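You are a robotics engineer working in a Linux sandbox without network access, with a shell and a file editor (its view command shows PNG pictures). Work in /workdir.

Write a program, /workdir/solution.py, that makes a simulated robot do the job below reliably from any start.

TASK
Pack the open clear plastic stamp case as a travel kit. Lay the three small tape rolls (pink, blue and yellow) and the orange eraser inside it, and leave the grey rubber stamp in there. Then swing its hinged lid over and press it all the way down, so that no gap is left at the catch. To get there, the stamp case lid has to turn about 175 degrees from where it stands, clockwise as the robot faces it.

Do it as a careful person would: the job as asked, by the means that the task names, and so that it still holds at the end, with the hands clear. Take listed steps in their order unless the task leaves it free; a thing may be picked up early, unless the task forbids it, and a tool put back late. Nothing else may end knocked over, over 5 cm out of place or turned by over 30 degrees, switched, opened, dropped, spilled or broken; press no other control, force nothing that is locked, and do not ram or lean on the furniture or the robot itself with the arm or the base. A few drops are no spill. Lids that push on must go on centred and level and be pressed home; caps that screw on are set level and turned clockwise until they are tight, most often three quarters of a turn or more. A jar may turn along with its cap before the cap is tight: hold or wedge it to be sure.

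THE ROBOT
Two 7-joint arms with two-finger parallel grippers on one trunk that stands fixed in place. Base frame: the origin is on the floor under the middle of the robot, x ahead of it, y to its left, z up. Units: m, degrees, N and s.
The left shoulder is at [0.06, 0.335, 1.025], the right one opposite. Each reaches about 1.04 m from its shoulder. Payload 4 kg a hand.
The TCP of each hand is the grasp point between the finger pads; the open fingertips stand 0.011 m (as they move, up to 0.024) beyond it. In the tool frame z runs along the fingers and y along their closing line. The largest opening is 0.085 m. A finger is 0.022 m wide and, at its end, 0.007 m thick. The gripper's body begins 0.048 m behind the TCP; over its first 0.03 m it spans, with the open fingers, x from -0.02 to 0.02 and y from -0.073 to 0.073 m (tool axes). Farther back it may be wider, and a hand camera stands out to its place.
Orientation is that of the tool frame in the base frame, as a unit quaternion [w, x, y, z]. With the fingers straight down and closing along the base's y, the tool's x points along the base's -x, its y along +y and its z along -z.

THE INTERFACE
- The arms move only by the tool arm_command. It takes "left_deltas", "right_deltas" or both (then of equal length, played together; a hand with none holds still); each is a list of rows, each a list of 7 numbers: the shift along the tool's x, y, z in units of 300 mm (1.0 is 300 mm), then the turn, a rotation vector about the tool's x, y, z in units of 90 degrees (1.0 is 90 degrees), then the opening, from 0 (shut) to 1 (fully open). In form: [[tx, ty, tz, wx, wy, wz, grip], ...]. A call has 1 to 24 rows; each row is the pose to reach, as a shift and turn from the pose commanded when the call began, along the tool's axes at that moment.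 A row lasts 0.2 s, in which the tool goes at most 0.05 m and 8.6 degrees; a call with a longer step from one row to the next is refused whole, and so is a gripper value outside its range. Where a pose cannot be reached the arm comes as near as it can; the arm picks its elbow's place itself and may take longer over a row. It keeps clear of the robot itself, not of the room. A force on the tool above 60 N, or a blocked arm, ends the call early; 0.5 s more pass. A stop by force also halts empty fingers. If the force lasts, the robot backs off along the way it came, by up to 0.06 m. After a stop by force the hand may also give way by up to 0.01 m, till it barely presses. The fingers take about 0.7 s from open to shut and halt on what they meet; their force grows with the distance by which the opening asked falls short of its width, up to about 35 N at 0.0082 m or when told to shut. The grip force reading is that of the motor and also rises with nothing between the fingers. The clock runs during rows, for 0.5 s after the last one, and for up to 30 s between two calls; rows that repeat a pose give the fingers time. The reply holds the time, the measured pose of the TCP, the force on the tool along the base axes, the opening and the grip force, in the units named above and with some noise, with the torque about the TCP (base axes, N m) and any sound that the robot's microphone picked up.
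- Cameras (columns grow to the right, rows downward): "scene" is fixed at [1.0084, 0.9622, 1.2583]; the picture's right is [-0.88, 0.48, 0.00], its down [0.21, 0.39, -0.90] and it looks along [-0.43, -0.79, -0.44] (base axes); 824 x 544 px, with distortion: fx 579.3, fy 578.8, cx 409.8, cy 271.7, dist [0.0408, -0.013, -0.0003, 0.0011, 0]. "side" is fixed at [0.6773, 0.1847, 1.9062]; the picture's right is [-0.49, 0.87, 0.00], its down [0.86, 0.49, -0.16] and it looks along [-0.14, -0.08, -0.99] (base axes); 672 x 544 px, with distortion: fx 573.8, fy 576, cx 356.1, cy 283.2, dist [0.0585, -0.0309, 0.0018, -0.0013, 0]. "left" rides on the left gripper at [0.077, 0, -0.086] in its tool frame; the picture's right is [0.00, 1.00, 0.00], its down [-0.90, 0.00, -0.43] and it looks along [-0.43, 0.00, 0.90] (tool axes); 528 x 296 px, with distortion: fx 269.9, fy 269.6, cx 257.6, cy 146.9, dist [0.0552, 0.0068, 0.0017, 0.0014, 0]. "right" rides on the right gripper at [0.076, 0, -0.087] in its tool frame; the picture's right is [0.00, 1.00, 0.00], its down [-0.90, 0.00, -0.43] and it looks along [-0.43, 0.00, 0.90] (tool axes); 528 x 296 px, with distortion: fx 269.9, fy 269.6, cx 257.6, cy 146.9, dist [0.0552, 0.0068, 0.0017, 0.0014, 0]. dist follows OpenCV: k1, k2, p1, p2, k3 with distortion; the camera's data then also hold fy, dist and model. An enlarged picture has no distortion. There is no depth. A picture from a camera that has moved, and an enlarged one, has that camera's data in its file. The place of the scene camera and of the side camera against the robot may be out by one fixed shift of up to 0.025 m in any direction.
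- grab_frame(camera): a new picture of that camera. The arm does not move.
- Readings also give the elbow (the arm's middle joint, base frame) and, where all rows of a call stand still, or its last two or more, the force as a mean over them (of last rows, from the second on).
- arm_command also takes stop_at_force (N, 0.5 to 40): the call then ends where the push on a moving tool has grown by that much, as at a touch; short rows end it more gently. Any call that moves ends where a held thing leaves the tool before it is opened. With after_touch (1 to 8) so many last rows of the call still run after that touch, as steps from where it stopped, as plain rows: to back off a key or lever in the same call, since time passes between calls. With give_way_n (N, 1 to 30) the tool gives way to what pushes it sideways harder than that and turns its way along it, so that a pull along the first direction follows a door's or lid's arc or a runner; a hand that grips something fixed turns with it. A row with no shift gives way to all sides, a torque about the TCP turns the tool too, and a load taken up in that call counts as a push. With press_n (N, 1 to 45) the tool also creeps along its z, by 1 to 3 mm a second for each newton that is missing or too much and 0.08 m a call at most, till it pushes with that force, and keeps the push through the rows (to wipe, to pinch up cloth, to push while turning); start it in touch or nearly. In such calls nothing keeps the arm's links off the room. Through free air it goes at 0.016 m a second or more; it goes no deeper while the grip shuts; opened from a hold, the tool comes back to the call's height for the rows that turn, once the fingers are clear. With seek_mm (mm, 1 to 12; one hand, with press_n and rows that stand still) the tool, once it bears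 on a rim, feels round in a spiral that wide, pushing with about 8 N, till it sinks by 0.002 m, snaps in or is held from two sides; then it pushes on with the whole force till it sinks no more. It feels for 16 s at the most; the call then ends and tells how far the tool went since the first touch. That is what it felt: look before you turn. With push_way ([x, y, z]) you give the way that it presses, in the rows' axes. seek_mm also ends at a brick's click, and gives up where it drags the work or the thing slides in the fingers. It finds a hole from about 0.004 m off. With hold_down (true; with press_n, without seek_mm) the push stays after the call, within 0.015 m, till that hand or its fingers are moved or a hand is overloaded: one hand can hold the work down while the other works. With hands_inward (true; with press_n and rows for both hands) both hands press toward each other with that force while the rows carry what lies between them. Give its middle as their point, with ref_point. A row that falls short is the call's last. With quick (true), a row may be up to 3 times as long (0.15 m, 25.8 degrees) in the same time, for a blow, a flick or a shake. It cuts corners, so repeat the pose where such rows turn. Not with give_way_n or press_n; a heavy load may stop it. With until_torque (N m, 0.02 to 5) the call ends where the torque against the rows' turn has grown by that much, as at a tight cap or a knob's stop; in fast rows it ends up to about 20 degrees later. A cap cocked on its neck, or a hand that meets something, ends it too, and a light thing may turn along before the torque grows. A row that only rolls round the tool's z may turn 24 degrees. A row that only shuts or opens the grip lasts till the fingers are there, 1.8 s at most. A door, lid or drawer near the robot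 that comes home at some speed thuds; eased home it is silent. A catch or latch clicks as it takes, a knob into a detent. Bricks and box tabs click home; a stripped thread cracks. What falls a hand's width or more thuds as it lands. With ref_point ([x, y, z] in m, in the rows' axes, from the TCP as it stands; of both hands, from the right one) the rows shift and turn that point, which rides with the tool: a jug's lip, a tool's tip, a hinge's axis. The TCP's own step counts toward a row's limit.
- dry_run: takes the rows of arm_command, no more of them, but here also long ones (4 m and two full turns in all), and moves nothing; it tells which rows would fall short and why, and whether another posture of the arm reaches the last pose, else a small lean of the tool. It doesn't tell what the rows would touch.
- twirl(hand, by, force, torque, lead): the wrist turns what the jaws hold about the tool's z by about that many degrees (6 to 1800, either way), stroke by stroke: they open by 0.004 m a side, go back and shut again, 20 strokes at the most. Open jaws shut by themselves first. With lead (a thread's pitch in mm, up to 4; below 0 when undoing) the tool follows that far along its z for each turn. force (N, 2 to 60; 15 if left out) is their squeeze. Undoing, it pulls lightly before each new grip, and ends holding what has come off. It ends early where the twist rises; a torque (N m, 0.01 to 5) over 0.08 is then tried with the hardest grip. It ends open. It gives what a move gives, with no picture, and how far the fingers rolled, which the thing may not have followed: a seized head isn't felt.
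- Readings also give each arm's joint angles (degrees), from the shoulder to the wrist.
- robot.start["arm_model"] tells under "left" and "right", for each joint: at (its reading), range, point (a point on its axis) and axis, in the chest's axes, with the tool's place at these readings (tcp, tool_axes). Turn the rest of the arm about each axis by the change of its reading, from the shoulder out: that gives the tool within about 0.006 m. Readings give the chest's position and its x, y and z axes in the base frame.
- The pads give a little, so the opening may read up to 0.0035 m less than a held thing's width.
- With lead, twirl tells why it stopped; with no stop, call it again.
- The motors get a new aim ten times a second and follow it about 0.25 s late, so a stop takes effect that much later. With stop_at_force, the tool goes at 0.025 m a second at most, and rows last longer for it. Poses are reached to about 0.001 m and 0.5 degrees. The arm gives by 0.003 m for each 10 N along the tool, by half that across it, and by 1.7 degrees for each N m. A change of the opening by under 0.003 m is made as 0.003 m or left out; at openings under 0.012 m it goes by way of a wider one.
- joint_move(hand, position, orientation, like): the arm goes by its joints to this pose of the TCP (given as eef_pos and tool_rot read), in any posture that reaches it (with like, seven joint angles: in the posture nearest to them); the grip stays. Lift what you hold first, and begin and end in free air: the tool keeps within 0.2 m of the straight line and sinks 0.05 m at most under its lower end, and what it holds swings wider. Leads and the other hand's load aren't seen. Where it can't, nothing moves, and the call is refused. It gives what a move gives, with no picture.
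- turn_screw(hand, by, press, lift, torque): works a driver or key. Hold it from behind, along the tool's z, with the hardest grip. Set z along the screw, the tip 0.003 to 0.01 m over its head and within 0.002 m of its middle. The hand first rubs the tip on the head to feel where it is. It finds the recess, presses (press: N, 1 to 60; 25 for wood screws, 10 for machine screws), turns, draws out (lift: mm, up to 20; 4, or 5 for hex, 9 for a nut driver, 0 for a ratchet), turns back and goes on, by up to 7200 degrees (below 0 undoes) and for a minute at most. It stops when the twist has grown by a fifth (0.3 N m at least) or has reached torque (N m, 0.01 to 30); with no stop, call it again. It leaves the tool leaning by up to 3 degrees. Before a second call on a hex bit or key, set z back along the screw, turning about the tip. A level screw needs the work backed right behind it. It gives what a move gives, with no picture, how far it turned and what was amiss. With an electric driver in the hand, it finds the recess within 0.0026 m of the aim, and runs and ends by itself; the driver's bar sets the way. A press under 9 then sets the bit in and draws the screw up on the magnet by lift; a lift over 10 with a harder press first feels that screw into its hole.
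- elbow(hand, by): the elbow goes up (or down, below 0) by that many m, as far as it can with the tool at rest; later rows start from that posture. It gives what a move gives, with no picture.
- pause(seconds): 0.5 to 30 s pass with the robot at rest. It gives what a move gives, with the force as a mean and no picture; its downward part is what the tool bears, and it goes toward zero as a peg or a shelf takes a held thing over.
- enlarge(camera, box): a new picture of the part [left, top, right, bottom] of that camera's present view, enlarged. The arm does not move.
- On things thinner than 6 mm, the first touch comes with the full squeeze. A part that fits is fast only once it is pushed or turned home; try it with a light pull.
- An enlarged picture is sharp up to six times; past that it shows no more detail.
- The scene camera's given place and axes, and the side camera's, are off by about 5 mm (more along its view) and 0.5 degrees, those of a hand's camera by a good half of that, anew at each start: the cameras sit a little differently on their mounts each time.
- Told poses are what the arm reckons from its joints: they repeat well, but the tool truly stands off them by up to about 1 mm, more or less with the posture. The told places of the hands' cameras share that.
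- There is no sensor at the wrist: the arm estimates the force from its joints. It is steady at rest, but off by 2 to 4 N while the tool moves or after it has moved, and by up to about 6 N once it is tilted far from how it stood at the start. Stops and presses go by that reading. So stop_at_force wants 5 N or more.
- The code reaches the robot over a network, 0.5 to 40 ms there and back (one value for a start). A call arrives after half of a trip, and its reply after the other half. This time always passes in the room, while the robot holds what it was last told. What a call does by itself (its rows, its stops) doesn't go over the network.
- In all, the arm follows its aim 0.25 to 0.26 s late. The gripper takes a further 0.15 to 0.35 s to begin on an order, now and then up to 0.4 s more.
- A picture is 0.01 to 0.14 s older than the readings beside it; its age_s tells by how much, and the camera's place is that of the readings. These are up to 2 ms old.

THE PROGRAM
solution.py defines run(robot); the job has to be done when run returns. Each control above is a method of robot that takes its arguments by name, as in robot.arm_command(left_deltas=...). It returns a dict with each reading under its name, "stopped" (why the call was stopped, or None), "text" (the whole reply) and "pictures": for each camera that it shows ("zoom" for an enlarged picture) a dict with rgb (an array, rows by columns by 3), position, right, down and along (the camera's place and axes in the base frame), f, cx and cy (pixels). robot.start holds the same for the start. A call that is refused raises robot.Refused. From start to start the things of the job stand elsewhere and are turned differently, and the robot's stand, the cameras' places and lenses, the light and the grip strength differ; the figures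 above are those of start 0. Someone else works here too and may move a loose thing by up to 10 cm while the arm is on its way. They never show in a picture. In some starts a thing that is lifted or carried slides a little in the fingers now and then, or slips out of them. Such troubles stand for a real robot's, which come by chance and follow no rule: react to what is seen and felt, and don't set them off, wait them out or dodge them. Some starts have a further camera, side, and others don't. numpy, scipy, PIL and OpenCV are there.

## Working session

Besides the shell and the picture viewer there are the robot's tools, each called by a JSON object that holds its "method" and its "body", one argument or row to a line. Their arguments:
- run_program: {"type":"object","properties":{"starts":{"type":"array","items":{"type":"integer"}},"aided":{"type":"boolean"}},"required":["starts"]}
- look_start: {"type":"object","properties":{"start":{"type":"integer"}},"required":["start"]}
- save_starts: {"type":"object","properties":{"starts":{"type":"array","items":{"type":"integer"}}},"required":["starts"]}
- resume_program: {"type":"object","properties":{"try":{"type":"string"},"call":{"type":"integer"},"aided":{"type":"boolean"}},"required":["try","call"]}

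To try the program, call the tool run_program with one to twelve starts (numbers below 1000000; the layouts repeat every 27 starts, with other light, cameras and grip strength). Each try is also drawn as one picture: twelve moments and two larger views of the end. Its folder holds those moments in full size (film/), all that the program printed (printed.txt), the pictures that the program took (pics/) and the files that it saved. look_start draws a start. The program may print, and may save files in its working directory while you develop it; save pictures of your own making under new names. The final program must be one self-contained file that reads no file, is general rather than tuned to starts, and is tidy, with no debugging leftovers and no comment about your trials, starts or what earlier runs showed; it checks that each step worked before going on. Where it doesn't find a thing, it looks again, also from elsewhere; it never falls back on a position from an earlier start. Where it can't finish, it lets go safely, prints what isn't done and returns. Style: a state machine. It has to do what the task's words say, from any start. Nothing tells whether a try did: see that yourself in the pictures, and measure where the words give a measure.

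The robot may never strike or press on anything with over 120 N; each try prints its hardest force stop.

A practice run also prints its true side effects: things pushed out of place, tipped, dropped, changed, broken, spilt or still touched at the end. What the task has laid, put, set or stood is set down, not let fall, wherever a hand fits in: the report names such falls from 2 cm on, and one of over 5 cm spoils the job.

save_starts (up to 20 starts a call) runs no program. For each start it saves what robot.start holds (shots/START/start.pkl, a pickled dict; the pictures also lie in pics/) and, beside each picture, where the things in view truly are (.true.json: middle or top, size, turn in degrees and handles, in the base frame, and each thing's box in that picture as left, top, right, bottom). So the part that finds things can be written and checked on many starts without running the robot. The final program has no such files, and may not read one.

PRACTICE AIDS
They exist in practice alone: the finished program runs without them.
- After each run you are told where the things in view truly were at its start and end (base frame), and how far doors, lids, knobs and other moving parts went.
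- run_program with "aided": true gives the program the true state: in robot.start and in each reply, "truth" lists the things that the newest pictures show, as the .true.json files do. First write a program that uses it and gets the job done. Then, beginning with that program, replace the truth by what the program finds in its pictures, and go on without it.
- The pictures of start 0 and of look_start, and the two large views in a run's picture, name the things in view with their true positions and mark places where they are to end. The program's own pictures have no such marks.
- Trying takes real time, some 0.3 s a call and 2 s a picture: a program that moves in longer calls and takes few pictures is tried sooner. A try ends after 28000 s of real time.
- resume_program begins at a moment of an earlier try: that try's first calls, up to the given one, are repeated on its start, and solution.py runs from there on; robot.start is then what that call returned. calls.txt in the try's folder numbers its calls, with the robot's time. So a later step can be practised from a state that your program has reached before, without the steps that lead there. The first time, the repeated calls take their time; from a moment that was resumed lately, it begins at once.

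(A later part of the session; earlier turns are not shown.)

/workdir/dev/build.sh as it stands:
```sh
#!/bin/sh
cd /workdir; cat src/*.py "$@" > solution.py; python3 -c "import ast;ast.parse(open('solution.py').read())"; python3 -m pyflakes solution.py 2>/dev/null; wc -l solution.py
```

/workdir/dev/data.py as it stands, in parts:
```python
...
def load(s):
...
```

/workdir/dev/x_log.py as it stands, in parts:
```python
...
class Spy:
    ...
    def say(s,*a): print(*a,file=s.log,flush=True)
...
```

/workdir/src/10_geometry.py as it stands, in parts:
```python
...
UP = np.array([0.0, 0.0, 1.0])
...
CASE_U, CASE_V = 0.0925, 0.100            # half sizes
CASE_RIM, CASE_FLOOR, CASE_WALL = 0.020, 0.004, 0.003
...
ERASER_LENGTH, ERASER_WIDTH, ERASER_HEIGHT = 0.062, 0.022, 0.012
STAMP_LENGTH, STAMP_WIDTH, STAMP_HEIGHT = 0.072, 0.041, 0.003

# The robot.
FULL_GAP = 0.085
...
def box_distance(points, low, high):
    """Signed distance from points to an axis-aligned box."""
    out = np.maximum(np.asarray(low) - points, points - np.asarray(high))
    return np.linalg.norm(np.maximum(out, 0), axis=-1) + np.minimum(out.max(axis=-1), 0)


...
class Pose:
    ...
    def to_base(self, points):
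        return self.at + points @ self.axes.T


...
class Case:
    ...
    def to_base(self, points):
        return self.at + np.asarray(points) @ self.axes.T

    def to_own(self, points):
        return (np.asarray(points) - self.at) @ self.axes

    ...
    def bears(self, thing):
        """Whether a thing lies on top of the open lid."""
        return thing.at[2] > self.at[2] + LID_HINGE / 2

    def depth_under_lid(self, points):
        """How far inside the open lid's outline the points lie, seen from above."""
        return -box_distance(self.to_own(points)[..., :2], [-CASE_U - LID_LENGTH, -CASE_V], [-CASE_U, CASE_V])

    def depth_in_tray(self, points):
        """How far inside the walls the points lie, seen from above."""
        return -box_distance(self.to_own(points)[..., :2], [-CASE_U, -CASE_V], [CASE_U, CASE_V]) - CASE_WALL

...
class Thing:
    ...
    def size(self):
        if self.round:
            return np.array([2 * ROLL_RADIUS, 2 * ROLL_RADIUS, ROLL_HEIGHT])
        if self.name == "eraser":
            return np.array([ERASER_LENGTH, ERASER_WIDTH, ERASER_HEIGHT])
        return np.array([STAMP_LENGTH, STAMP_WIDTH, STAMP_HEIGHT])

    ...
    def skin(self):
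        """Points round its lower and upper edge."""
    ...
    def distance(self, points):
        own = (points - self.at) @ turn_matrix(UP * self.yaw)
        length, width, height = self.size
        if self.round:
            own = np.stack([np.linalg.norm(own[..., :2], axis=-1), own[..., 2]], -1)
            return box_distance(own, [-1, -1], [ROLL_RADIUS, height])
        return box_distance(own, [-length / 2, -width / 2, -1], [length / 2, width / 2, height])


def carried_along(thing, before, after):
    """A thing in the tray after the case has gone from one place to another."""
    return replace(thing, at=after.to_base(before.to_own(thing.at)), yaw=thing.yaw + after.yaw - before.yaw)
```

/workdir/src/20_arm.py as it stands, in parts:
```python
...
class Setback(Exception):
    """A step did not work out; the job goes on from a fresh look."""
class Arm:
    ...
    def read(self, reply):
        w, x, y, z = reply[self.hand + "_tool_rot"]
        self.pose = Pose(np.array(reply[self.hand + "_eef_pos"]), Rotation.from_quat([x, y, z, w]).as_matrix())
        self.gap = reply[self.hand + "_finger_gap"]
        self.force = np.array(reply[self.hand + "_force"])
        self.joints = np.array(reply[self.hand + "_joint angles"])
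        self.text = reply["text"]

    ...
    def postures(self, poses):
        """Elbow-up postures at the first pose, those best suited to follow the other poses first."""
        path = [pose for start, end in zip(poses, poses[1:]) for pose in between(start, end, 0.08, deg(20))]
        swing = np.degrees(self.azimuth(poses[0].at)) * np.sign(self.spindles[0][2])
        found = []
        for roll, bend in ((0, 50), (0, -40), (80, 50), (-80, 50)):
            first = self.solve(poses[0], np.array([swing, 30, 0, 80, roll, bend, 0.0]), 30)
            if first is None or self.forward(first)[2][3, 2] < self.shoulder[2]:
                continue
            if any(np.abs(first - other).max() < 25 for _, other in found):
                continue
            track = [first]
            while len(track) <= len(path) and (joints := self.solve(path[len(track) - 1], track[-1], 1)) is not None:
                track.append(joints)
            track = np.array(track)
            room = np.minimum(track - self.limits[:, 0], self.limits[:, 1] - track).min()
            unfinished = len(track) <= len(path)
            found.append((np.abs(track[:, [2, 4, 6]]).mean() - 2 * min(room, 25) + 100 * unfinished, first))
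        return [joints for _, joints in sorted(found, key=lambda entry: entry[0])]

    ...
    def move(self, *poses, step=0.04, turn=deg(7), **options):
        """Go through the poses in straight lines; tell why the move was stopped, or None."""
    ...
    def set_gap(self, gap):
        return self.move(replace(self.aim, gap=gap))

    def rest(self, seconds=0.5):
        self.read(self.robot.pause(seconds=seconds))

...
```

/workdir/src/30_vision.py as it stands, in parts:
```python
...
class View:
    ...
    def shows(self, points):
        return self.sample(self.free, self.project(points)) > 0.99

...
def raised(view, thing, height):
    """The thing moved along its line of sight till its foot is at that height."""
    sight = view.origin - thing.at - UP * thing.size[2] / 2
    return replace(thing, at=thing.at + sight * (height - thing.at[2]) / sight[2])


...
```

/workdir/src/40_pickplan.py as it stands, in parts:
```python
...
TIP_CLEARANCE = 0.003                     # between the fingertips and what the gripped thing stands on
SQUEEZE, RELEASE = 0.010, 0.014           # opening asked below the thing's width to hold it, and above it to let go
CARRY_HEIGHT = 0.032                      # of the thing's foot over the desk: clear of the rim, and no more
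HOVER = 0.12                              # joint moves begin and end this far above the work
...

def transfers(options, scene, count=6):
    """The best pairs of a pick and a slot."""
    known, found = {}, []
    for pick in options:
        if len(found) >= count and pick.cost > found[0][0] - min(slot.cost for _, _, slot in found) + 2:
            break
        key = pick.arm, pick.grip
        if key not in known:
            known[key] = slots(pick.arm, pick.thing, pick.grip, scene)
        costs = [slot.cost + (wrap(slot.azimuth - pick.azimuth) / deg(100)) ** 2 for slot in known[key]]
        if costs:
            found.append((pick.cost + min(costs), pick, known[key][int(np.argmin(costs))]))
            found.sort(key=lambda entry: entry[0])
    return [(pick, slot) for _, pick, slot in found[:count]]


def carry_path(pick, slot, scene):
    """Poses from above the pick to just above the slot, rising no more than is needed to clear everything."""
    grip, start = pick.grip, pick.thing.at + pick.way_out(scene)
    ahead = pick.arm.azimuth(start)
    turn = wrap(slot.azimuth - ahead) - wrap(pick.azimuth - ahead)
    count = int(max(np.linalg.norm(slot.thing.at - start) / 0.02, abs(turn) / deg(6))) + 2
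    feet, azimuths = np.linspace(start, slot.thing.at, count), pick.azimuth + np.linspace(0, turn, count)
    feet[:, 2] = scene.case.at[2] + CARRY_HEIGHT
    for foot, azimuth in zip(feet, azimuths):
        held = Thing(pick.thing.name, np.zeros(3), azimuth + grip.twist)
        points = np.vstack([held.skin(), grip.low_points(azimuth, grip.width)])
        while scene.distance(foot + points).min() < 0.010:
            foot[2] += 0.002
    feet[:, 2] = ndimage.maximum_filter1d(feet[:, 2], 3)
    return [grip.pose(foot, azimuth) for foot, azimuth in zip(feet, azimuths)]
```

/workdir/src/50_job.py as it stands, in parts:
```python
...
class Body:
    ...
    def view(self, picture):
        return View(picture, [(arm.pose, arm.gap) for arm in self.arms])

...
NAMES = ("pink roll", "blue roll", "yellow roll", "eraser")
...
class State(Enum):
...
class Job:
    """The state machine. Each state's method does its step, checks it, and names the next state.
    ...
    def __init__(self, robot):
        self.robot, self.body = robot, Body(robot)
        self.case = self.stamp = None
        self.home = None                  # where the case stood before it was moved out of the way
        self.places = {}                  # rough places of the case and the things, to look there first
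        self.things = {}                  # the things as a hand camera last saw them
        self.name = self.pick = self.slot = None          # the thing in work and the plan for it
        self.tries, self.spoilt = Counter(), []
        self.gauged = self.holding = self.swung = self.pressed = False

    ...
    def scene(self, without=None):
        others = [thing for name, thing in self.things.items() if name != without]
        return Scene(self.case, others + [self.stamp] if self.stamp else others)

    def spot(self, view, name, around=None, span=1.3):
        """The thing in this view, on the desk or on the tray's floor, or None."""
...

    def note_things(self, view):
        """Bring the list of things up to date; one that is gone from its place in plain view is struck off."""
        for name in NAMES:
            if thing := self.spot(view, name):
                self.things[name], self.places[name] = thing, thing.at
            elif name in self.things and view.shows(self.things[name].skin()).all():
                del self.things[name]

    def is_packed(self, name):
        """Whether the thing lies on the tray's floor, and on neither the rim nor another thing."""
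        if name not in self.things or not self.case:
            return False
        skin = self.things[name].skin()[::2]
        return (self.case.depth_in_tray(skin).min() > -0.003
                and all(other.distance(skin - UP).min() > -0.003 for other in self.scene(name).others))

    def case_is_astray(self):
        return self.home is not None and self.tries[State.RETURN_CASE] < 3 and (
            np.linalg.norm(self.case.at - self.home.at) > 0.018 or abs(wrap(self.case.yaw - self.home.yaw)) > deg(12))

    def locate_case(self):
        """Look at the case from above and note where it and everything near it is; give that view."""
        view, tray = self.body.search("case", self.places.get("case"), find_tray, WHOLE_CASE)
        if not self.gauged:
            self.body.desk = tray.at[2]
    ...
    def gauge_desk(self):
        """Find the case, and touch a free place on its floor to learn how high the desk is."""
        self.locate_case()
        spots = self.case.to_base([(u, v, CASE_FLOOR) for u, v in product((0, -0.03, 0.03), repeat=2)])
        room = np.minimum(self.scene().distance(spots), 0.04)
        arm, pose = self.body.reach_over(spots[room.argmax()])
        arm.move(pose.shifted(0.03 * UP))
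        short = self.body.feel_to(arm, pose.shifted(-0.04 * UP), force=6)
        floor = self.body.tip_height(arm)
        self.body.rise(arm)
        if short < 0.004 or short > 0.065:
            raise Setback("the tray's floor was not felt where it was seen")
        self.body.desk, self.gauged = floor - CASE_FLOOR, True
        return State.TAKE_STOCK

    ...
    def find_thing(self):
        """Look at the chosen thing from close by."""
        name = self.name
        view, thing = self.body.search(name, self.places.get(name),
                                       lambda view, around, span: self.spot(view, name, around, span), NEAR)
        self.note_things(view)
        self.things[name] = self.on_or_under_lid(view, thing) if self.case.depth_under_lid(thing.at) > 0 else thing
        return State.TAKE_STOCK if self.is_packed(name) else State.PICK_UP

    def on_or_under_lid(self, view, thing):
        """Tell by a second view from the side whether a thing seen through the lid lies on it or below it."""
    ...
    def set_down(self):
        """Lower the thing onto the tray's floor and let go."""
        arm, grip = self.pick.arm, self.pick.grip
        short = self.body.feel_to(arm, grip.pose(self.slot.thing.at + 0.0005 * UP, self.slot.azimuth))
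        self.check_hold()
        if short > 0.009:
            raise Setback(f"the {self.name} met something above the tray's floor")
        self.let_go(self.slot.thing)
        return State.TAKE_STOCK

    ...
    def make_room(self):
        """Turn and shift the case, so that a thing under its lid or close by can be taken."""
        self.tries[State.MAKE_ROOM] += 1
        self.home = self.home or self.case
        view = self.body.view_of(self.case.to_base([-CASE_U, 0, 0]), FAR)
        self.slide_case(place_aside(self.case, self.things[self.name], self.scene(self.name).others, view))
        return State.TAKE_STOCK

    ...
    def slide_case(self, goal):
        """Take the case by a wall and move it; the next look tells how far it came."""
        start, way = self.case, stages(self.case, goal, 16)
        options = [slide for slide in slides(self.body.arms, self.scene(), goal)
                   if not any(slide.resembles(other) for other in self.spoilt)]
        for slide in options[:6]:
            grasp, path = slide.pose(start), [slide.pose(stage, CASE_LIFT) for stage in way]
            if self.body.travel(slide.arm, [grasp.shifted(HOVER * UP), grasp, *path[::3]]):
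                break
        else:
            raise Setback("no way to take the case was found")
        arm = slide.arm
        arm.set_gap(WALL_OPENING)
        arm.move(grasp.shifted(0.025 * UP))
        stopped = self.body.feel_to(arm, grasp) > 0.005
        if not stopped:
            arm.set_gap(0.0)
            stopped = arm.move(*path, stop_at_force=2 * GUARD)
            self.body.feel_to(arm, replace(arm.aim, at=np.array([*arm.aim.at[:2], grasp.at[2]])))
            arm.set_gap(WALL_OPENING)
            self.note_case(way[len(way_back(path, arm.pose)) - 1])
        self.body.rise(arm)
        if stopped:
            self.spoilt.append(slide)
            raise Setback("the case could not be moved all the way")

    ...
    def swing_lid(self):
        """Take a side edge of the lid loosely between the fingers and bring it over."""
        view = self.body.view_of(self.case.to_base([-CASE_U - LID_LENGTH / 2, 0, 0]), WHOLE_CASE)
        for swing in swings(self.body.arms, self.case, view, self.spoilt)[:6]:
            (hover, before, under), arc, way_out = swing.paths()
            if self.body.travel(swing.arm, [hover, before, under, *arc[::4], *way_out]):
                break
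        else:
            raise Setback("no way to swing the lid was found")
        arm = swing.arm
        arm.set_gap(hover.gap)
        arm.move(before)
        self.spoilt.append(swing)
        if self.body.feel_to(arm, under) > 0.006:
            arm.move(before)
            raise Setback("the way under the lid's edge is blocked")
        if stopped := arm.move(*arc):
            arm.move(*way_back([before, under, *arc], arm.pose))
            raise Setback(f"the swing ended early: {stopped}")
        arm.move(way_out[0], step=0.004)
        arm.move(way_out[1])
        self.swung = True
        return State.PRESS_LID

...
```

```bash
cd /workdir && python3 - <<'E'
def sub(f,a,b):
    s=open(f).read(); assert s.count(a)==1,(f,a,s.count(a)); open(f,'w').write(s.replace(a,b))
def cut(f,a,b,new):
    s=open(f).read(); i=s.index(a); j=s.index(b,i); open(f,'w').write(s[:i]+new+s[j:])
P='src/40_pickplan.py'; J='src/50_job.py'; C='src/43_caseplan.py'; G='src/10_geometry.py'; A='src/20_arm.py'
sub(P,"CARRY_HEIGHT = 0.032                      # of the thing's foot over the desk: clear of the rim, and no more","CARRY_HEIGHT = 0.038                      # of the thing's foot over the desk: clears the rim even if the thing slides")
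sub(P,"while scene.distance(foot + points).min() < 0.010:","while scene.distance(foot + points).min() < 0.014:")
sub(P,"def transfers(options, scene, count=6):","def transfers(options, scene, count=10):")
sub(A,'''        """Elbow-up postures at the first pose, those best suited to follow the other poses first."""''','''        """Elbow-up postures at the first pose from which the arm can follow the others, the easiest first."""''')
sub(A,'''            unfinished = len(track) <= len(path)
            found.append((np.abs(track[:, [2, 4, 6]]).mean() - 2 * min(room, 25) + 100 * unfinished, first))''','''            if len(track) > len(path):
                found.append((np.abs(track[:, [2, 4, 6]]).mean() - 2 * min(room, 25), first))''')
sub(J,"self.spoilt)[:6]:","self.spoilt)[:12]:")
sub(J,"for slide in options[:6]:","for slide in options[:12]:")
sub(G,'''        return box_distance(own, [-length / 2, -width / 2, -1], [length / 2, width / 2, height])
''','''        return box_distance(own, [-length / 2, -width / 2, -1], [length / 2, width / 2, height])

    def overlaps(self, other):
        """Whether the two cover each other in part, seen from above."""
        return other.distance(np.vstack([self.skin(), self.at]) - UP / 2).min() < -OVERLAP
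''')
sub(G,'''STAMP_LENGTH, STAMP_WIDTH, STAMP_HEIGHT = 0.072, 0.041, 0.003
''','''STAMP_LENGTH, STAMP_WIDTH, STAMP_HEIGHT = 0.072, 0.041, 0.003
OVERLAP = 0.004                           # things that touch may seem to overlap by this much
''')
sub(G,'''        """Whether a thing lies on top of the open lid."""''','''        """Whether a thing lies up on the open lid, on the rim or on another thing."""''')
cut(J,'''    def note_things(self, view):''','''    def case_is_astray''','''    def note_things(self, view):
        """Bring the list of things up to date; one that is gone from its place in plain view is struck off."""
        seen = {name: thing for name in NAMES if (thing := self.spot(view, name))}
        for name, thing in list(self.things.items()):
            if name not in seen and any(other.overlaps(thing) for other in seen.values()):
                self.things[name] = replace(thing, match=0.0)
            elif name not in seen and view.shows(thing.skin()).all():
                del self.things[name]
        self.things.update(seen)
        self.places.update({name: thing.at for name, thing in seen.items()})

    def perches(self, thing):
        """Heights of the rim or the other things on which this one lies. Of two things, the upper shows better."""
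        depth = self.case.depth_in_tray(thing.skin())
        rim = [self.case.at[2] + CASE_RIM] if depth.min() < -OVERLAP and depth.max() > OVERLAP - CASE_WALL else []
        return rim + [other.at[2] + other.size[2] for other in self.scene(without=thing.name).others
                      if thing.overlaps(other) and (other is self.stamp or other.match < thing.match)]

    def is_packed(self, name):
        """Whether the thing lies on the tray's floor, and on neither the rim nor another thing."""
        thing = self.things.get(name)
        return bool(thing and self.case and self.case.depth_in_tray(thing.at) > 0 and not self.perches(thing))

''')
sub(J,'''        self.things[name] = self.on_or_under_lid(view, thing) if self.case.depth_under_lid(thing.at) > 0 else thing
        return State.TAKE_STOCK if self.is_packed(name) else State.PICK_UP
''','''        if self.is_packed(name):
            return State.TAKE_STOCK
        if perches := self.perches(thing):
            thing = raised(view, thing, max(perches) - TIP_CLEARANCE + 0.001)
        elif self.case.depth_under_lid(thing.at) > 0:
            thing = self.on_or_under_lid(view, thing)
        self.things[name] = thing
        return State.PICK_UP
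''')
sub(J,"        if short > 0.009:","        if short > 0.02:")
sub(J,'''        self.home = self.home or self.case
''','')
sub(J,"        self.home = None                  # where the case stood before it was moved out of the way","        self.home = None                  # where the case stood at first")
sub(J,'''        self.locate_case()
        missing = [name''','''        self.locate_case()
        self.home = self.home or self.case
        missing = [name''')
sub(J,"return self.home is not None and self.tries[State.RETURN_CASE] < 3 and (","return self.tries[State.RETURN_CASE] < 4 and (")
E
cat > dev/x_drop.py <<'E'


DROPS=[]
_carry=Job.carry
def _drop(self):
    if not DROPS: return _carry(self)
    kind=DROPS.pop(0)
    if kind is None: return _carry(self)
    arm=self.pick.arm; c=self.case; own=c.to_own(self.pick.thing.at)
    side=np.sign(own[1]) or 1
    if kind[0]=='rim': at=c.to_base([0.03,side*(CASE_V+kind[1]),0])
    elif kind[0]=='end': at=c.to_base([CASE_U+kind[1],0,0])
    elif kind[0]=='lid': at=c.to_base([-CASE_U-kind[1],side*0.04,0])
    elif kind[0]=='stamp': at=self.stamp.at+[0.005,0,0]
    else:
        o=[t for n,t in self.things.items() if n!=self.name and self.is_packed(n)][0]; d=c.at-o.at; d[2]=0; at=o.at+kind[1]*d/np.linalg.norm(d)
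    self.slot=replace(self.slot,thing=replace(self.slot.thing,at=at))
    arm.move(*carry_path(self.pick,self.slot,self.scene(without=self.name))); arm.set_gap(self.pick.grip.width+0.03); arm.rest(1)
    self.robot.say('  DROP',kind); print('drop',self.name,kind); self.holding=False; self.places[self.name]=at; del self.things[self.name]; self.tries[self.name]-=1
    raise Setback(f'drop {kind}')
Job.carry=_drop
_run=run
def run(robot):
    k=int(abs(robot.start['left_eef_pos'][0])*1e4)%3
    DROPS[:]=[[('rim',-0.010),None,('on',0.004),None,('lid',0.08),None,('rim',0.008),None],
              [('lid',0.03),None,('rim',-0.004),None,('on',0.02),None,('stamp',),None],
              [('end',-0.014),None,('on',0.012),None,('rim',0.0),None,('lid',0.13),None]][k]
    _run(robot)
E
dev/build.sh dev/x_log.py dev/x_drop.py; python3 - <<'E'
import sys; sys.path.insert(0,'/workdir/dev')
from data import *
print([(s,int(abs(load(s)[0]['left_eef_pos'][0])*1e4)%3) for s in range(27)])
E
```

```text
1654 solution.py
[(0, 1), (1, 0), (2, 2), (3, 1), (4, 0), (5, 2), (6, 2), (7, 0), (8, 1), (9, 2), (10, 0), (11, 2), (12, 2), (13, 0), (14, 2), (15, 1), (16, 1), (17, 0), (18, 1), (19, 2), (20, 1), (21, 1), (22, 0), (23, 0), (24, 1), (25, 1), (26, 1)]
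```

```bash
cd /workdir && ls && cat dev/build.sh && wc -l src/*.py dev/*.py && cat dev/x_drop.py dev/sl.sh
```

```text
dev
pics
runs
shots
solution.py
src
start0
summ.py
#!/bin/sh
cd /workdir; cat src/*.py "$@" > solution.py; python3 -c "import ast;ast.parse(open('solution.py').read())"; python3 -m pyflakes solution.py 2>/dev/null; wc -l solution.py
   221 src/10_geometry.py
   138 src/20_arm.py
   318 src/30_vision.py
   196 src/40_pickplan.py
    68 src/43_caseplan.py
   103 src/45_lidplan.py
   535 src/50_job.py
    40 dev/base0.py
    14 dev/data.py
    29 dev/lib.py
    15 dev/moves.py
    12 dev/pic1.py
    10 dev/pics.py
    26 dev/sumlog.py
    14 dev/t_aside.py
    16 dev/t_case.py
    11 dev/t_case2.py
    22 dev/t_col.py
    10 dev/t_depth.py
    25 dev/t_er.py
    11 dev/t_items.py
    20 dev/t_moved0.py
    22 dev/t_plan.py
     9 dev/t_show.py
    13 dev/t_st.py
    17 dev/t_sw2.py
    14 dev/t_swing.py
    16 dev/t_tight.py
    42 dev/x_collect.py
    28 dev/x_drop.py
    48 dev/x_lid.py
    47 dev/x_log.py
    11 dev/x_slide.py
  2121 total


DROPS=[]
_carry=Job.carry
def _drop(self):
    if not DROPS: return _carry(self)
    kind=DROPS.pop(0)
    if kind is None: return _carry(self)
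    arm=self.pick.arm; c=self.case; own=c.to_own(self.pick.thing.at)
    side=np.sign(own[1]) or 1
    if kind[0]=='rim': at=c.to_base([0.03,side*(CASE_V+kind[1]),0])
    elif kind[0]=='end': at=c.to_base([CASE_U+kind[1],0,0])
    elif kind[0]=='lid': at=c.to_base([-CASE_U-kind[1],side*0.04,0])
    elif kind[0]=='stamp': at=self.stamp.at+[0.005,0,0]
    else:
        o=[t for n,t in self.things.items() if n!=self.name and self.is_packed(n)][0]; d=c.at-o.at; d[2]=0; at=o.at+kind[1]*d/np.linalg.norm(d)
    self.slot=replace(self.slot,thing=replace(self.slot.thing,at=at))
    arm.move(*carry_path(self.pick,self.slot,self.scene(without=self.name))); arm.set_gap(self.pick.grip.width+0.03); arm.rest(1)
    self.robot.say('  DROP',kind); print('drop',self.name,kind); self.holding=False; self.places[self.name]=at; del self.things[self.name]; self.tries[self.name]-=1
    raise Setback(f'drop {kind}')
Job.carry=_drop
_run=run
def run(robot):
    k=int(abs(robot.start['left_eef_pos'][0])*1e4)%3
    DROPS[:]=[[('rim',-0.010),None,('on',0.004),None,('lid',0.08),None,('rim',0.008),None],
              [('lid',0.03),None,('rim',-0.004),None,('on',0.02),None,('stamp',),None],
              [('end',-0.014),None,('on',0.012),None,('rim',0.0),None,('lid',0.13),None]][k]
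    _run(robot)
#!/bin/sh
python3 /workdir/dev/sumlog.py "$@" | tr -d '\n' | sed 's/[0-9][0-9][0-9]_start/\n/g' | sed 's/  */ /g; s/dry \(left\|right\) hand would fall short: row [0-9, ]*(row [0-9]*: \([^;(]*\)[^#!]*ano/dry(\2)/g; s/ s sim [0-9]* s real//' | cut -c1-520; echo
```

```bash
cd /workdir && cat src/50_job.py
```

```text
# ---------------------------------------------------------------- the robot: looking and getting about

USUAL_DESK = 0.75                         # a first guess at a desk's height; it is measured before anything is gripped
NEAR, WHOLE_CASE, FAR = 0.24, 0.36, 0.46  # camera distances for one thing, for the case, and for a search
SEARCH_GRID = [(0.65, 0), (0.62, 0.4), (0.62, -0.4), (0.4, 0.2), (0.4, -0.2), (0.25, 0.65), (0.25, -0.65),
               (0.85, 0.25), (0.85, -0.25), (0.6, 0.75), (0.6, -0.75)]
GUARD = 8                                 # newtons at which a careful move stops


class Body:
    """Both arms and the cameras. One arm works at a time while the other waits by its shoulder."""

    def __init__(self, robot):
        self.robot = robot
        self.arms = [Arm(robot, hand) for hand in ("left", "right")]
        self.parked = set()
        self.desk = USUAL_DESK

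    def view(self, picture):
        return View(picture, [(arm.pose, arm.gap) for arm in self.arms])

    def look(self, camera):
        return self.view(self.robot.grab_frame(camera=camera)["pictures"][camera])

    def rise(self, arm):
        missing = self.desk + HOVER + 0.01 - arm.aim.at[2]
        if missing > 0.005:
            arm.move(arm.aim.shifted(missing * UP))

    def park(self, arm):
        if arm in self.parked:
            return
        self.rise(arm)
        for x, y in ((0.38, 0.45), (0.4, 0.35), (0.33, 0.3)):
            pose = Pose(np.array([x, arm.outward * y, self.desk + 0.38]), tool_axes(0, deg(10)))
            if any(arm.swing_to(pose, posture) for posture in arm.postures([pose])):
                self.parked.add(arm)
                return

    def travel(self, arm, poses):
        """Bring the arm to the first pose, in a posture from which it can follow the rest; tell whether it could."""
        for posture in arm.postures(poses):
            for other in self.arms:
                if other is not arm:
                    self.park(other)
            self.parked.discard(arm)
            self.rise(arm)
            if arm.swing_to(poses[0], posture) and (len(poses) == 1 or arm.can_follow(poses[1:])):
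                return True
        return False

    def arms_for(self, place):
        return sorted(self.arms, key=lambda arm: np.linalg.norm(place - arm.shoulder) + 0.08 * (arm in self.parked))

    def view_of(self, place, distance, turn=0.0):
        """A hand camera's view of a place, from as straight above as the arm allows, or None."""
        for arm, lean in product(self.arms_for(place), deg([0, 10, -10, 20, -20, 30, 40, 50])):
            azimuth = arm.azimuth(place) + turn
            axes = tool_axes(azimuth, lean + CAMERA_PITCH - deg(4))
            pose = Pose(place - distance * tool_axes(azimuth, lean)[:, 2] - axes @ CAMERA_IN_TOOL, axes)
            pose.at[2] = max(pose.at[2], self.desk + HOVER)
            if 0.33 < arm.stretch(pose.at, axes[:, 2]) < 0.69 and self.travel(arm, [pose]):
                if arm.aim.gap < FULL_GAP - 0.01:
                    arm.set_gap(FULL_GAP)
                return self.look(arm.hand)
        return None

    def viewpoints(self, last_seen, spot, distance):
        """Where to look: where it was, from near and far; where a fixed camera suggests; then all over the desk."""
        ahead = np.array([0.55, 0, self.desk])
        if last_seen is not None:
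            yield last_seen, distance, 0.0
            yield last_seen, FAR, deg(35)
        for arm in self.arms:
            self.park(arm)
        for camera in ("side", "scene"):
            if camera in self.robot.start["pictures"] and (hint := spot(self.look(camera), ahead, 0.9)):
                yield hint.at, FAR, deg(-35)
        places = [np.array([x, y, self.desk]) for x, y in SEARCH_GRID]
        for place in sorted(places, key=lambda p: np.linalg.norm(p - (ahead if last_seen is None else last_seen))):
            yield place, FAR, 0.0

    def search(self, what, last_seen, spot, distance):
        """Look till spot(view, around, span) finds the thing in the middle of a view from that distance."""
        for place, how_far, turn in self.viewpoints(last_seen, spot, distance):
            for _ in range(3):
                view = self.view_of(place, how_far, turn)
                found = view and spot(view, place, how_far)
                if not found:
                    break
                if how_far == distance and np.linalg.norm((found.at - place)[:2]) < 0.2 * distance:
                    return view, found
                place, how_far = np.array([*found.at[:2], self.desk]), distance
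        raise Setback(f"the {what} was not found")

    @staticmethod
    def feel_to(arm, pose, force=GUARD):
        """Go slowly to the pose, stopping at a touch; tell by how much the tool fell short."""
        for _ in range(2):
            before = arm.pose.at
            stopped = arm.move(pose, stop_at_force=force)
            short = np.linalg.norm(arm.pose.at - pose.at)
            if not stopped or short < 0.004 or np.linalg.norm(arm.pose.at - before) < 0.002:
                break
        return short

    def reach_over(self, spot):
        """Bring shut fingertips over a spot; give the arm and the pose in which they would just touch it."""
        for arm, tilt in product(self.arms_for(spot), TILTS[1:]):
            axes = tool_axes(arm.azimuth(spot), tilt)
            pose = Pose(spot - axes @ [-PAD_HALF_WIDTH, 0, tip_length(0)], axes, 0.0)
            hover = pose.shifted(HOVER * UP)
            if arm.stretch(hover.at, axes[:, 2]) < 0.65 and self.travel(arm, [hover, pose]):
                arm.set_gap(0.0)
                return arm, pose
        raise Setback("no arm reaches the place to be touched")

    @staticmethod
    def tip_height(arm):
        return arm.pose.to_base(hand_points(0.0))[:, 2].min()


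# ---------------------------------------------------------------- the job

NAMES = ("pink roll", "blue roll", "yellow roll", "eraser")
TRIES = 6                                 # for each thing, and for each other step


class State(Enum):
    GLANCE = auto()
    GAUGE_DESK = auto()
    TAKE_STOCK = auto()
    FIND_THING = auto()
    MAKE_ROOM = auto()
    PICK_UP = auto()
    CARRY = auto()
    SET_DOWN = auto()
    RETURN_CASE = auto()
    SWING_LID = auto()
    PRESS_LID = auto()
    CONFIRM = auto()
    FINISHED = auto()


class Job:
    """The state machine. Each state's method does its step, checks it, and names the next state.

    A step that does not work out raises Setback; the job then goes on from a fresh look at the case.
    """

    def __init__(self, robot):
        self.robot, self.body = robot, Body(robot)
        self.case = self.stamp = None
        self.home = None                  # where the case stood at first
        self.places = {}                  # rough places of the case and the things, to look there first
        self.things = {}                  # the things as a hand camera last saw them
        self.name = self.pick = self.slot = None          # the thing in work and the plan for it
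        self.tries, self.spoilt = Counter(), []
        self.gauged = self.holding = self.swung = self.pressed = False

    def run(self):
        state = State.GLANCE
        while state is not State.FINISHED:
            try:
                state = getattr(self, state.name.lower())()
            except (Setback, self.robot.Refused) as setback:
                print(f"{state.name}: {setback}")
                state = self.recover(state)
        self.finish()

    def recover(self, failed):
        if self.holding:
            self.put_back()
        if failed not in (State.FIND_THING, State.PICK_UP, State.CARRY, State.SET_DOWN):
            self.tries[failed] += 1
        if self.tries[failed] >= (2 if failed in (State.GAUGE_DESK, State.TAKE_STOCK, State.CONFIRM) else TRIES):
            return State.FINISHED
        if self.swung:
            return State.PRESS_LID
        return State.TAKE_STOCK if self.gauged else State.GAUGE_DESK

    def finish(self):
        for arm in self.body.arms:
            self.body.park(arm)
        undone = [f"the {name} is not in the case" for name in NAMES if not self.is_packed(name)]
        if not self.pressed:
            undone.append("the lid is not pressed shut")
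        print("Not done: " + "; ".join(undone) if undone else "Done: the case is packed and shut.")

    # ------------------------------------------------------------ what is where

    def scene(self, without=None):
        others = [thing for name, thing in self.things.items() if name != without]
        return Scene(self.case, others + [self.stamp] if self.stamp else others)

    def spot(self, view, name, around=None, span=1.3):
        """The thing in this view, on the desk or on the tray's floor, or None."""
        found = find_thing(view, name, self.body.desk, around, span)
        if not found or found[0].match < SURE_MATCH:
            return None
        if self.case and self.case.depth_in_tray(found[0].at) > 0:
            return raised(view, found[0], self.body.desk + CASE_FLOOR)
        return found[0]

    def note_case(self, case):
        """Note a new place of the case, and of what lies in it."""
        for name in list(filter(self.is_packed, NAMES)):
            self.things[name] = carried_along(self.things[name], self.case, case)
        self.stamp = self.stamp and carried_along(self.stamp, self.case, case)
        self.case, self.places["case"] = case, case.at

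    def note_things(self, view):
        """Bring the list of things up to date; one that is gone from its place in plain view is struck off."""
        seen = {name: thing for name in NAMES if (thing := self.spot(view, name))}
        for name, thing in list(self.things.items()):
            if name not in seen and any(other.overlaps(thing) for other in seen.values()):
                self.things[name] = replace(thing, match=0.0)
            elif name not in seen and view.shows(thing.skin()).all():
                del self.things[name]
        self.things.update(seen)
        self.places.update({name: thing.at for name, thing in seen.items()})

    def perches(self, thing):
        """Heights of the rim or the other things on which this one lies. Of two things, the upper shows better."""
        depth = self.case.depth_in_tray(thing.skin())
        rim = [self.case.at[2] + CASE_RIM] if depth.min() < -OVERLAP and depth.max() > OVERLAP - CASE_WALL else []
        return rim + [other.at[2] + other.size[2] for other in self.scene(without=thing.name).others
                      if thing.overlaps(other) and (other is self.stamp or other.match < thing.match)]

    def is_packed(self, name):
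        """Whether the thing lies on the tray's floor, and on neither the rim nor another thing."""
        thing = self.things.get(name)
        return bool(thing and self.case and self.case.depth_in_tray(thing.at) > 0 and not self.perches(thing))

    def case_is_astray(self):
        return self.tries[State.RETURN_CASE] < 4 and (
            np.linalg.norm(self.case.at - self.home.at) > 0.018 or abs(wrap(self.case.yaw - self.home.yaw)) > deg(12))

    def locate_case(self):
        """Look at the case from above and note where it and everything near it is; give that view."""
        view, tray = self.body.search("case", self.places.get("case"), find_tray, WHOLE_CASE)
        if not self.gauged:
            self.body.desk = tray.at[2]
        yaw = self.case.yaw if self.case else self.find_hinge(view, tray)
        tray.yaw = yaw + wrap(tray.yaw - yaw, np.pi)
        self.note_case(Case(np.array([*tray.at[:2], self.body.desk]), tray.yaw))
        if stamp := find_stamp(view, tray):
            self.stamp = carried_along(stamp, tray, self.case)
        self.note_things(view)
        return view, tray

    def find_hinge(self, view, tray):
        """The bearing from hinge to catch, told by the open lid's edges in this view or in further ones."""
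        place = tray.at
        for turn in deg([0, 50, -50, 90]):
            if case := tray and with_hinge(view, tray):
                return case.yaw
            view = self.body.view_of(place, FAR, turn)
            tray = view and find_tray(view, place, FAR)
        raise Setback("the lid was not found")

    # ------------------------------------------------------------ states: getting ready

    def glance(self):
        """Take rough places from the first pictures."""
        views = [self.body.view(picture) for picture in self.robot.start["pictures"].values()]
        ahead = np.array([0.55, 0, self.body.desk])
        trays = [(wall_score(view, tray), tray) for view in views if (tray := find_tray(view, ahead, 0.8))]
        if trays:
            self.places["case"] = max(trays, key=lambda entry: entry[0])[1].at
        for name in NAMES:
            if sightings := [thing for view in views if (thing := self.spot(view, name))]:
                self.places[name] = max(sightings, key=lambda thing: thing.match).at
        return State.GAUGE_DESK

    def gauge_desk(self):
        """Find the case, and touch a free place on its floor to learn how high the desk is."""
        self.locate_case()
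        spots = self.case.to_base([(u, v, CASE_FLOOR) for u, v in product((0, -0.03, 0.03), repeat=2)])
        room = np.minimum(self.scene().distance(spots), 0.04)
        arm, pose = self.body.reach_over(spots[room.argmax()])
        arm.move(pose.shifted(0.03 * UP))
        short = self.body.feel_to(arm, pose.shifted(-0.04 * UP), force=6)
        floor = self.body.tip_height(arm)
        self.body.rise(arm)
        if short < 0.004 or short > 0.065:
            raise Setback("the tray's floor was not felt where it was seen")
        self.body.desk, self.gauged = floor - CASE_FLOOR, True
        return State.TAKE_STOCK

    def take_stock(self):
        """See what lies in the tray, and choose the next thing: first those that are hardest to get at."""
        self.locate_case()
        self.home = self.home or self.case
        missing = [name for name in NAMES if not self.is_packed(name)]
        if not missing:
            return State.RETURN_CASE if self.case_is_astray() else State.SWING_LID
        missing = [name for name in missing if self.tries[name] < TRIES]
        if not missing:
            return State.FINISHED
        self.name = max(missing, key=lambda name: self.case.depth_under_lid(self.places[name]) - 0.1 * self.tries[name]
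                        if name in self.places else -9)
        self.tries[self.name] += 1
        return State.FIND_THING

    # ------------------------------------------------------------ states: one thing into the tray

    def find_thing(self):
        """Look at the chosen thing from close by."""
        name = self.name
        view, thing = self.body.search(name, self.places.get(name),
                                       lambda view, around, span: self.spot(view, name, around, span), NEAR)
        self.note_things(view)
        if self.is_packed(name):
            return State.TAKE_STOCK
        if perches := self.perches(thing):
            thing = raised(view, thing, max(perches) - TIP_CLEARANCE + 0.001)
        elif self.case.depth_under_lid(thing.at) > 0:
            thing = self.on_or_under_lid(view, thing)
        self.things[name] = thing
        return State.PICK_UP

    def on_or_under_lid(self, view, thing):
        """Tell by a second view from the side whether a thing seen through the lid lies on it or below it."""
        second = self.body.view_of(thing.at + 0.09 * view.axes[0], NEAR)
        again = second and self.spot(second, thing.name, thing.at, 0.06)
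        if not again:
            return thing
        lid = self.case.lid_height(thing.at) + 0.001
        on_lid = raised(view, thing, lid)
        agrees = np.linalg.norm(on_lid.at - raised(second, again, lid).at) < np.linalg.norm(thing.at - again.at)
        return on_lid if agrees else thing

    def pick_up(self):
        """Plan, come close, look once more, grip and lift."""
        scene = self.scene(without=self.name)
        options = [pick for pick in picks(self.body.arms, self.things[self.name], scene)
                   if not any(pick.resembles(other) for other in self.spoilt)]
        plans = transfers(options, scene)
        if self.case_is_in_the_way(plans):
            return State.MAKE_ROOM
        for pick, self.slot in plans:
            hover, ready, grasp = pick.poses()
            onward = carry_path(pick, self.slot, scene)[::4] + [pick.grip.pose(self.slot.thing.at, self.slot.azimuth)]
            if self.body.travel(pick.arm, [hover, ready, grasp, *onward]):
                break
        else:
            raise Setback(f"no way to reach the {self.name} was found")
        arm = pick.arm
        arm.set_gap(pick.opening)
        if arm.move(ready):
            self.spoilt.append(pick)
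            raise Setback(f"the way to the {self.name} is blocked")
        self.pick = pick = self.aimed_anew(pick)
        _, ready, grasp = pick.poses()
        arm.move(ready)
        if self.body.feel_to(arm, grasp) < 0.006:
            arm.set_gap(pick.grip.width - SQUEEZE)
            self.holding = pick.grip.holds(arm.gap)
        if not self.holding:
            arm.set_gap(pick.opening)
            arm.move(ready, step=0.01)
            self.spoilt.append(pick)
            raise Setback(f"the fingers did not get hold of the {self.name}")
        lifted = replace(grasp, gap=None).shifted(0.004 * UP)
        arm.move(lifted, lifted.shifted(pick.way_out(scene)), carry_path(pick, self.slot, scene)[0], step=0.008)
        self.check_hold()
        return State.CARRY

    def case_is_in_the_way(self, plans):
        thing = self.things[self.name]
        beside = self.case.depth_in_tray(thing.at) < 0 and not self.case.bears(thing)
        return (beside and self.case.room_beside(thing.skin()) < ELBOW_ROOM - 0.008
                and (not plans or plans[0][0].room < 0.006) and self.tries[State.MAKE_ROOM] < TRIES)

    def aimed_anew(self, pick):
        """The pick, set right by a look from just before the thing."""
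        view = self.body.look(pick.arm.hand)
        seen = self.spot(view, self.name, pick.thing.at, 0.2)
        if not seen:
            raise Setback(f"the {self.name} is no longer there")
        seen = raised(view, seen, pick.thing.at[2])
        turn = 0.0 if seen.round else wrap(seen.yaw - pick.thing.yaw, np.pi)
        self.things[self.name], self.places[self.name] = seen, seen.at
        if np.linalg.norm(seen.at - pick.thing.at) > 0.015 or abs(turn) > deg(12):
            raise Setback(f"the {self.name} has been moved")
        return replace(pick, thing=seen, azimuth=pick.azimuth + turn)

    def check_hold(self):
        arm = self.pick.arm
        if not self.pick.grip.holds(arm.gap):
            arm.rest()
            self.holding = False
            self.places[self.name] = np.array([*arm.pose.at[:2], self.body.desk])
            del self.things[self.name]
            arm.set_gap(self.pick.grip.width + RELEASE)
            raise Setback(f"the {self.name} slipped out of the fingers")

    def carry(self):
        """Carry the thing low over to its place, and see that the tray is still there."""
        arm = self.pick.arm
        stopped = arm.move(*carry_path(self.pick, self.slot, self.scene(without=self.name)))
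        self.check_hold()
        if stopped:
            self.spoilt.append(self.pick)
            raise Setback(f"the carry ended early: {stopped}")
        if self.tries["walls missing"] < 3 and walls_missing(self.body.look(arm.hand), self.case):
            self.tries["walls missing"] += 1
            raise Setback("the case is not where it was")
        return State.SET_DOWN

    def set_down(self):
        """Lower the thing onto the tray's floor and let go."""
        arm, grip = self.pick.arm, self.pick.grip
        short = self.body.feel_to(arm, grip.pose(self.slot.thing.at + 0.0005 * UP, self.slot.azimuth))
        self.check_hold()
        if short > 0.02:
            raise Setback(f"the {self.name} met something above the tray's floor")
        self.let_go(self.slot.thing)
        return State.TAKE_STOCK

    def let_go(self, thing):
        self.pick.arm.set_gap(self.pick.grip.width + RELEASE)
        self.holding = False
        self.things[self.name], self.places[self.name] = thing, thing.at
        self.pick.arm.move(self.pick.arm.aim.shifted(0.03 * UP), step=0.015)

    def put_back(self):
        """Set the held thing down again where its carry began, or where it is if it cannot get there."""
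        pick, arm = self.pick, self.pick.arm
        path = carry_path(pick, self.slot, self.scene(without=self.name))
        arm.move(*way_back(path, arm.pose))
        self.body.feel_to(arm, replace(arm.aim, at=np.array([*arm.aim.at[:2], pick.poses()[2].at[2]])))
        self.let_go(replace(pick.thing, at=pick.thing.at + (arm.pose.at - pick.poses()[2].at) * [1, 1, 0]))

    # ------------------------------------------------------------ states: moving the case

    def make_room(self):
        """Turn and shift the case, so that a thing under its lid or close by can be taken."""
        self.tries[State.MAKE_ROOM] += 1
        view = self.body.view_of(self.case.to_base([-CASE_U, 0, 0]), FAR)
        self.slide_case(place_aside(self.case, self.things[self.name], self.scene(self.name).others, view))
        return State.TAKE_STOCK

    def return_case(self):
        """Bring the case back to where it stood."""
        self.tries[State.RETURN_CASE] += 1
        self.slide_case(self.home)
        return State.TAKE_STOCK

    def slide_case(self, goal):
        """Take the case by a wall and move it; the next look tells how far it came."""
        start, way = self.case, stages(self.case, goal, 16)
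        options = [slide for slide in slides(self.body.arms, self.scene(), goal)
                   if not any(slide.resembles(other) for other in self.spoilt)]
        for slide in options[:12]:
            grasp, path = slide.pose(start), [slide.pose(stage, CASE_LIFT) for stage in way]
            if self.body.travel(slide.arm, [grasp.shifted(HOVER * UP), grasp, *path[::3]]):
                break
        else:
            raise Setback("no way to take the case was found")
        arm = slide.arm
        arm.set_gap(WALL_OPENING)
        arm.move(grasp.shifted(0.025 * UP))
        stopped = self.body.feel_to(arm, grasp) > 0.005
        if not stopped:
            arm.set_gap(0.0)
            stopped = arm.move(*path, stop_at_force=2 * GUARD)
            self.body.feel_to(arm, replace(arm.aim, at=np.array([*arm.aim.at[:2], grasp.at[2]])))
            arm.set_gap(WALL_OPENING)
            self.note_case(way[len(way_back(path, arm.pose)) - 1])
        self.body.rise(arm)
        if stopped:
            self.spoilt.append(slide)
            raise Setback("the case could not be moved all the way")

    # ------------------------------------------------------------ states: the lid

    def swing_lid(self):
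        """Take a side edge of the lid loosely between the fingers and bring it over."""
        view = self.body.view_of(self.case.to_base([-CASE_U - LID_LENGTH / 2, 0, 0]), WHOLE_CASE)
        for swing in swings(self.body.arms, self.case, view, self.spoilt)[:12]:
            (hover, before, under), arc, way_out = swing.paths()
            if self.body.travel(swing.arm, [hover, before, under, *arc[::4], *way_out]):
                break
        else:
            raise Setback("no way to swing the lid was found")
        arm = swing.arm
        arm.set_gap(hover.gap)
        arm.move(before)
        self.spoilt.append(swing)
        if self.body.feel_to(arm, under) > 0.006:
            arm.move(before)
            raise Setback("the way under the lid's edge is blocked")
        if stopped := arm.move(*arc):
            arm.move(*way_back([before, under, *arc], arm.pose))
            raise Setback(f"the swing ended early: {stopped}")
        arm.move(way_out[0], step=0.004)
        arm.move(way_out[1])
        self.swung = True
        return State.PRESS_LID

    def press_lid(self):
        """Press the lid down by the catch, and feel whether it lies on the rim."""
        view, tray = self.locate_case()
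        if lid_score(view, tray) > 2 * LID_SEEN:
            self.swung = False
            raise Setback("the lid is still open")
        arm, pose = self.body.reach_over(self.case.to_base([CASE_U - 0.025, 0, LID_TOP]))
        arm.move(pose.shifted(0.02 * UP))
        force = 15 + 5 * min(self.tries[State.PRESS_LID], 3)
        arm.move(pose.shifted(-0.0008 * force * UP), stop_at_force=force)
        gap = self.body.tip_height(arm) - self.case.at[2] - LID_TOP
        self.body.rise(arm)
        if gap < -0.006:
            self.swung = False
            raise Setback("no lid was felt over the tray")
        if gap > 0.003:
            raise Setback(f"the lid still stands {gap * 1000:.0f} mm high")
        self.pressed = True
        return State.CONFIRM

    def confirm(self):
        """A last look: the lid is over the tray, and everything is under it."""
        view, tray = self.locate_case()
        if lid_score(view, tray) > 2 * LID_SEEN:
            self.swung = self.pressed = False
            raise Setback("the lid is open again")
        return State.FINISHED


def run(robot):
    Job(robot).run()
```

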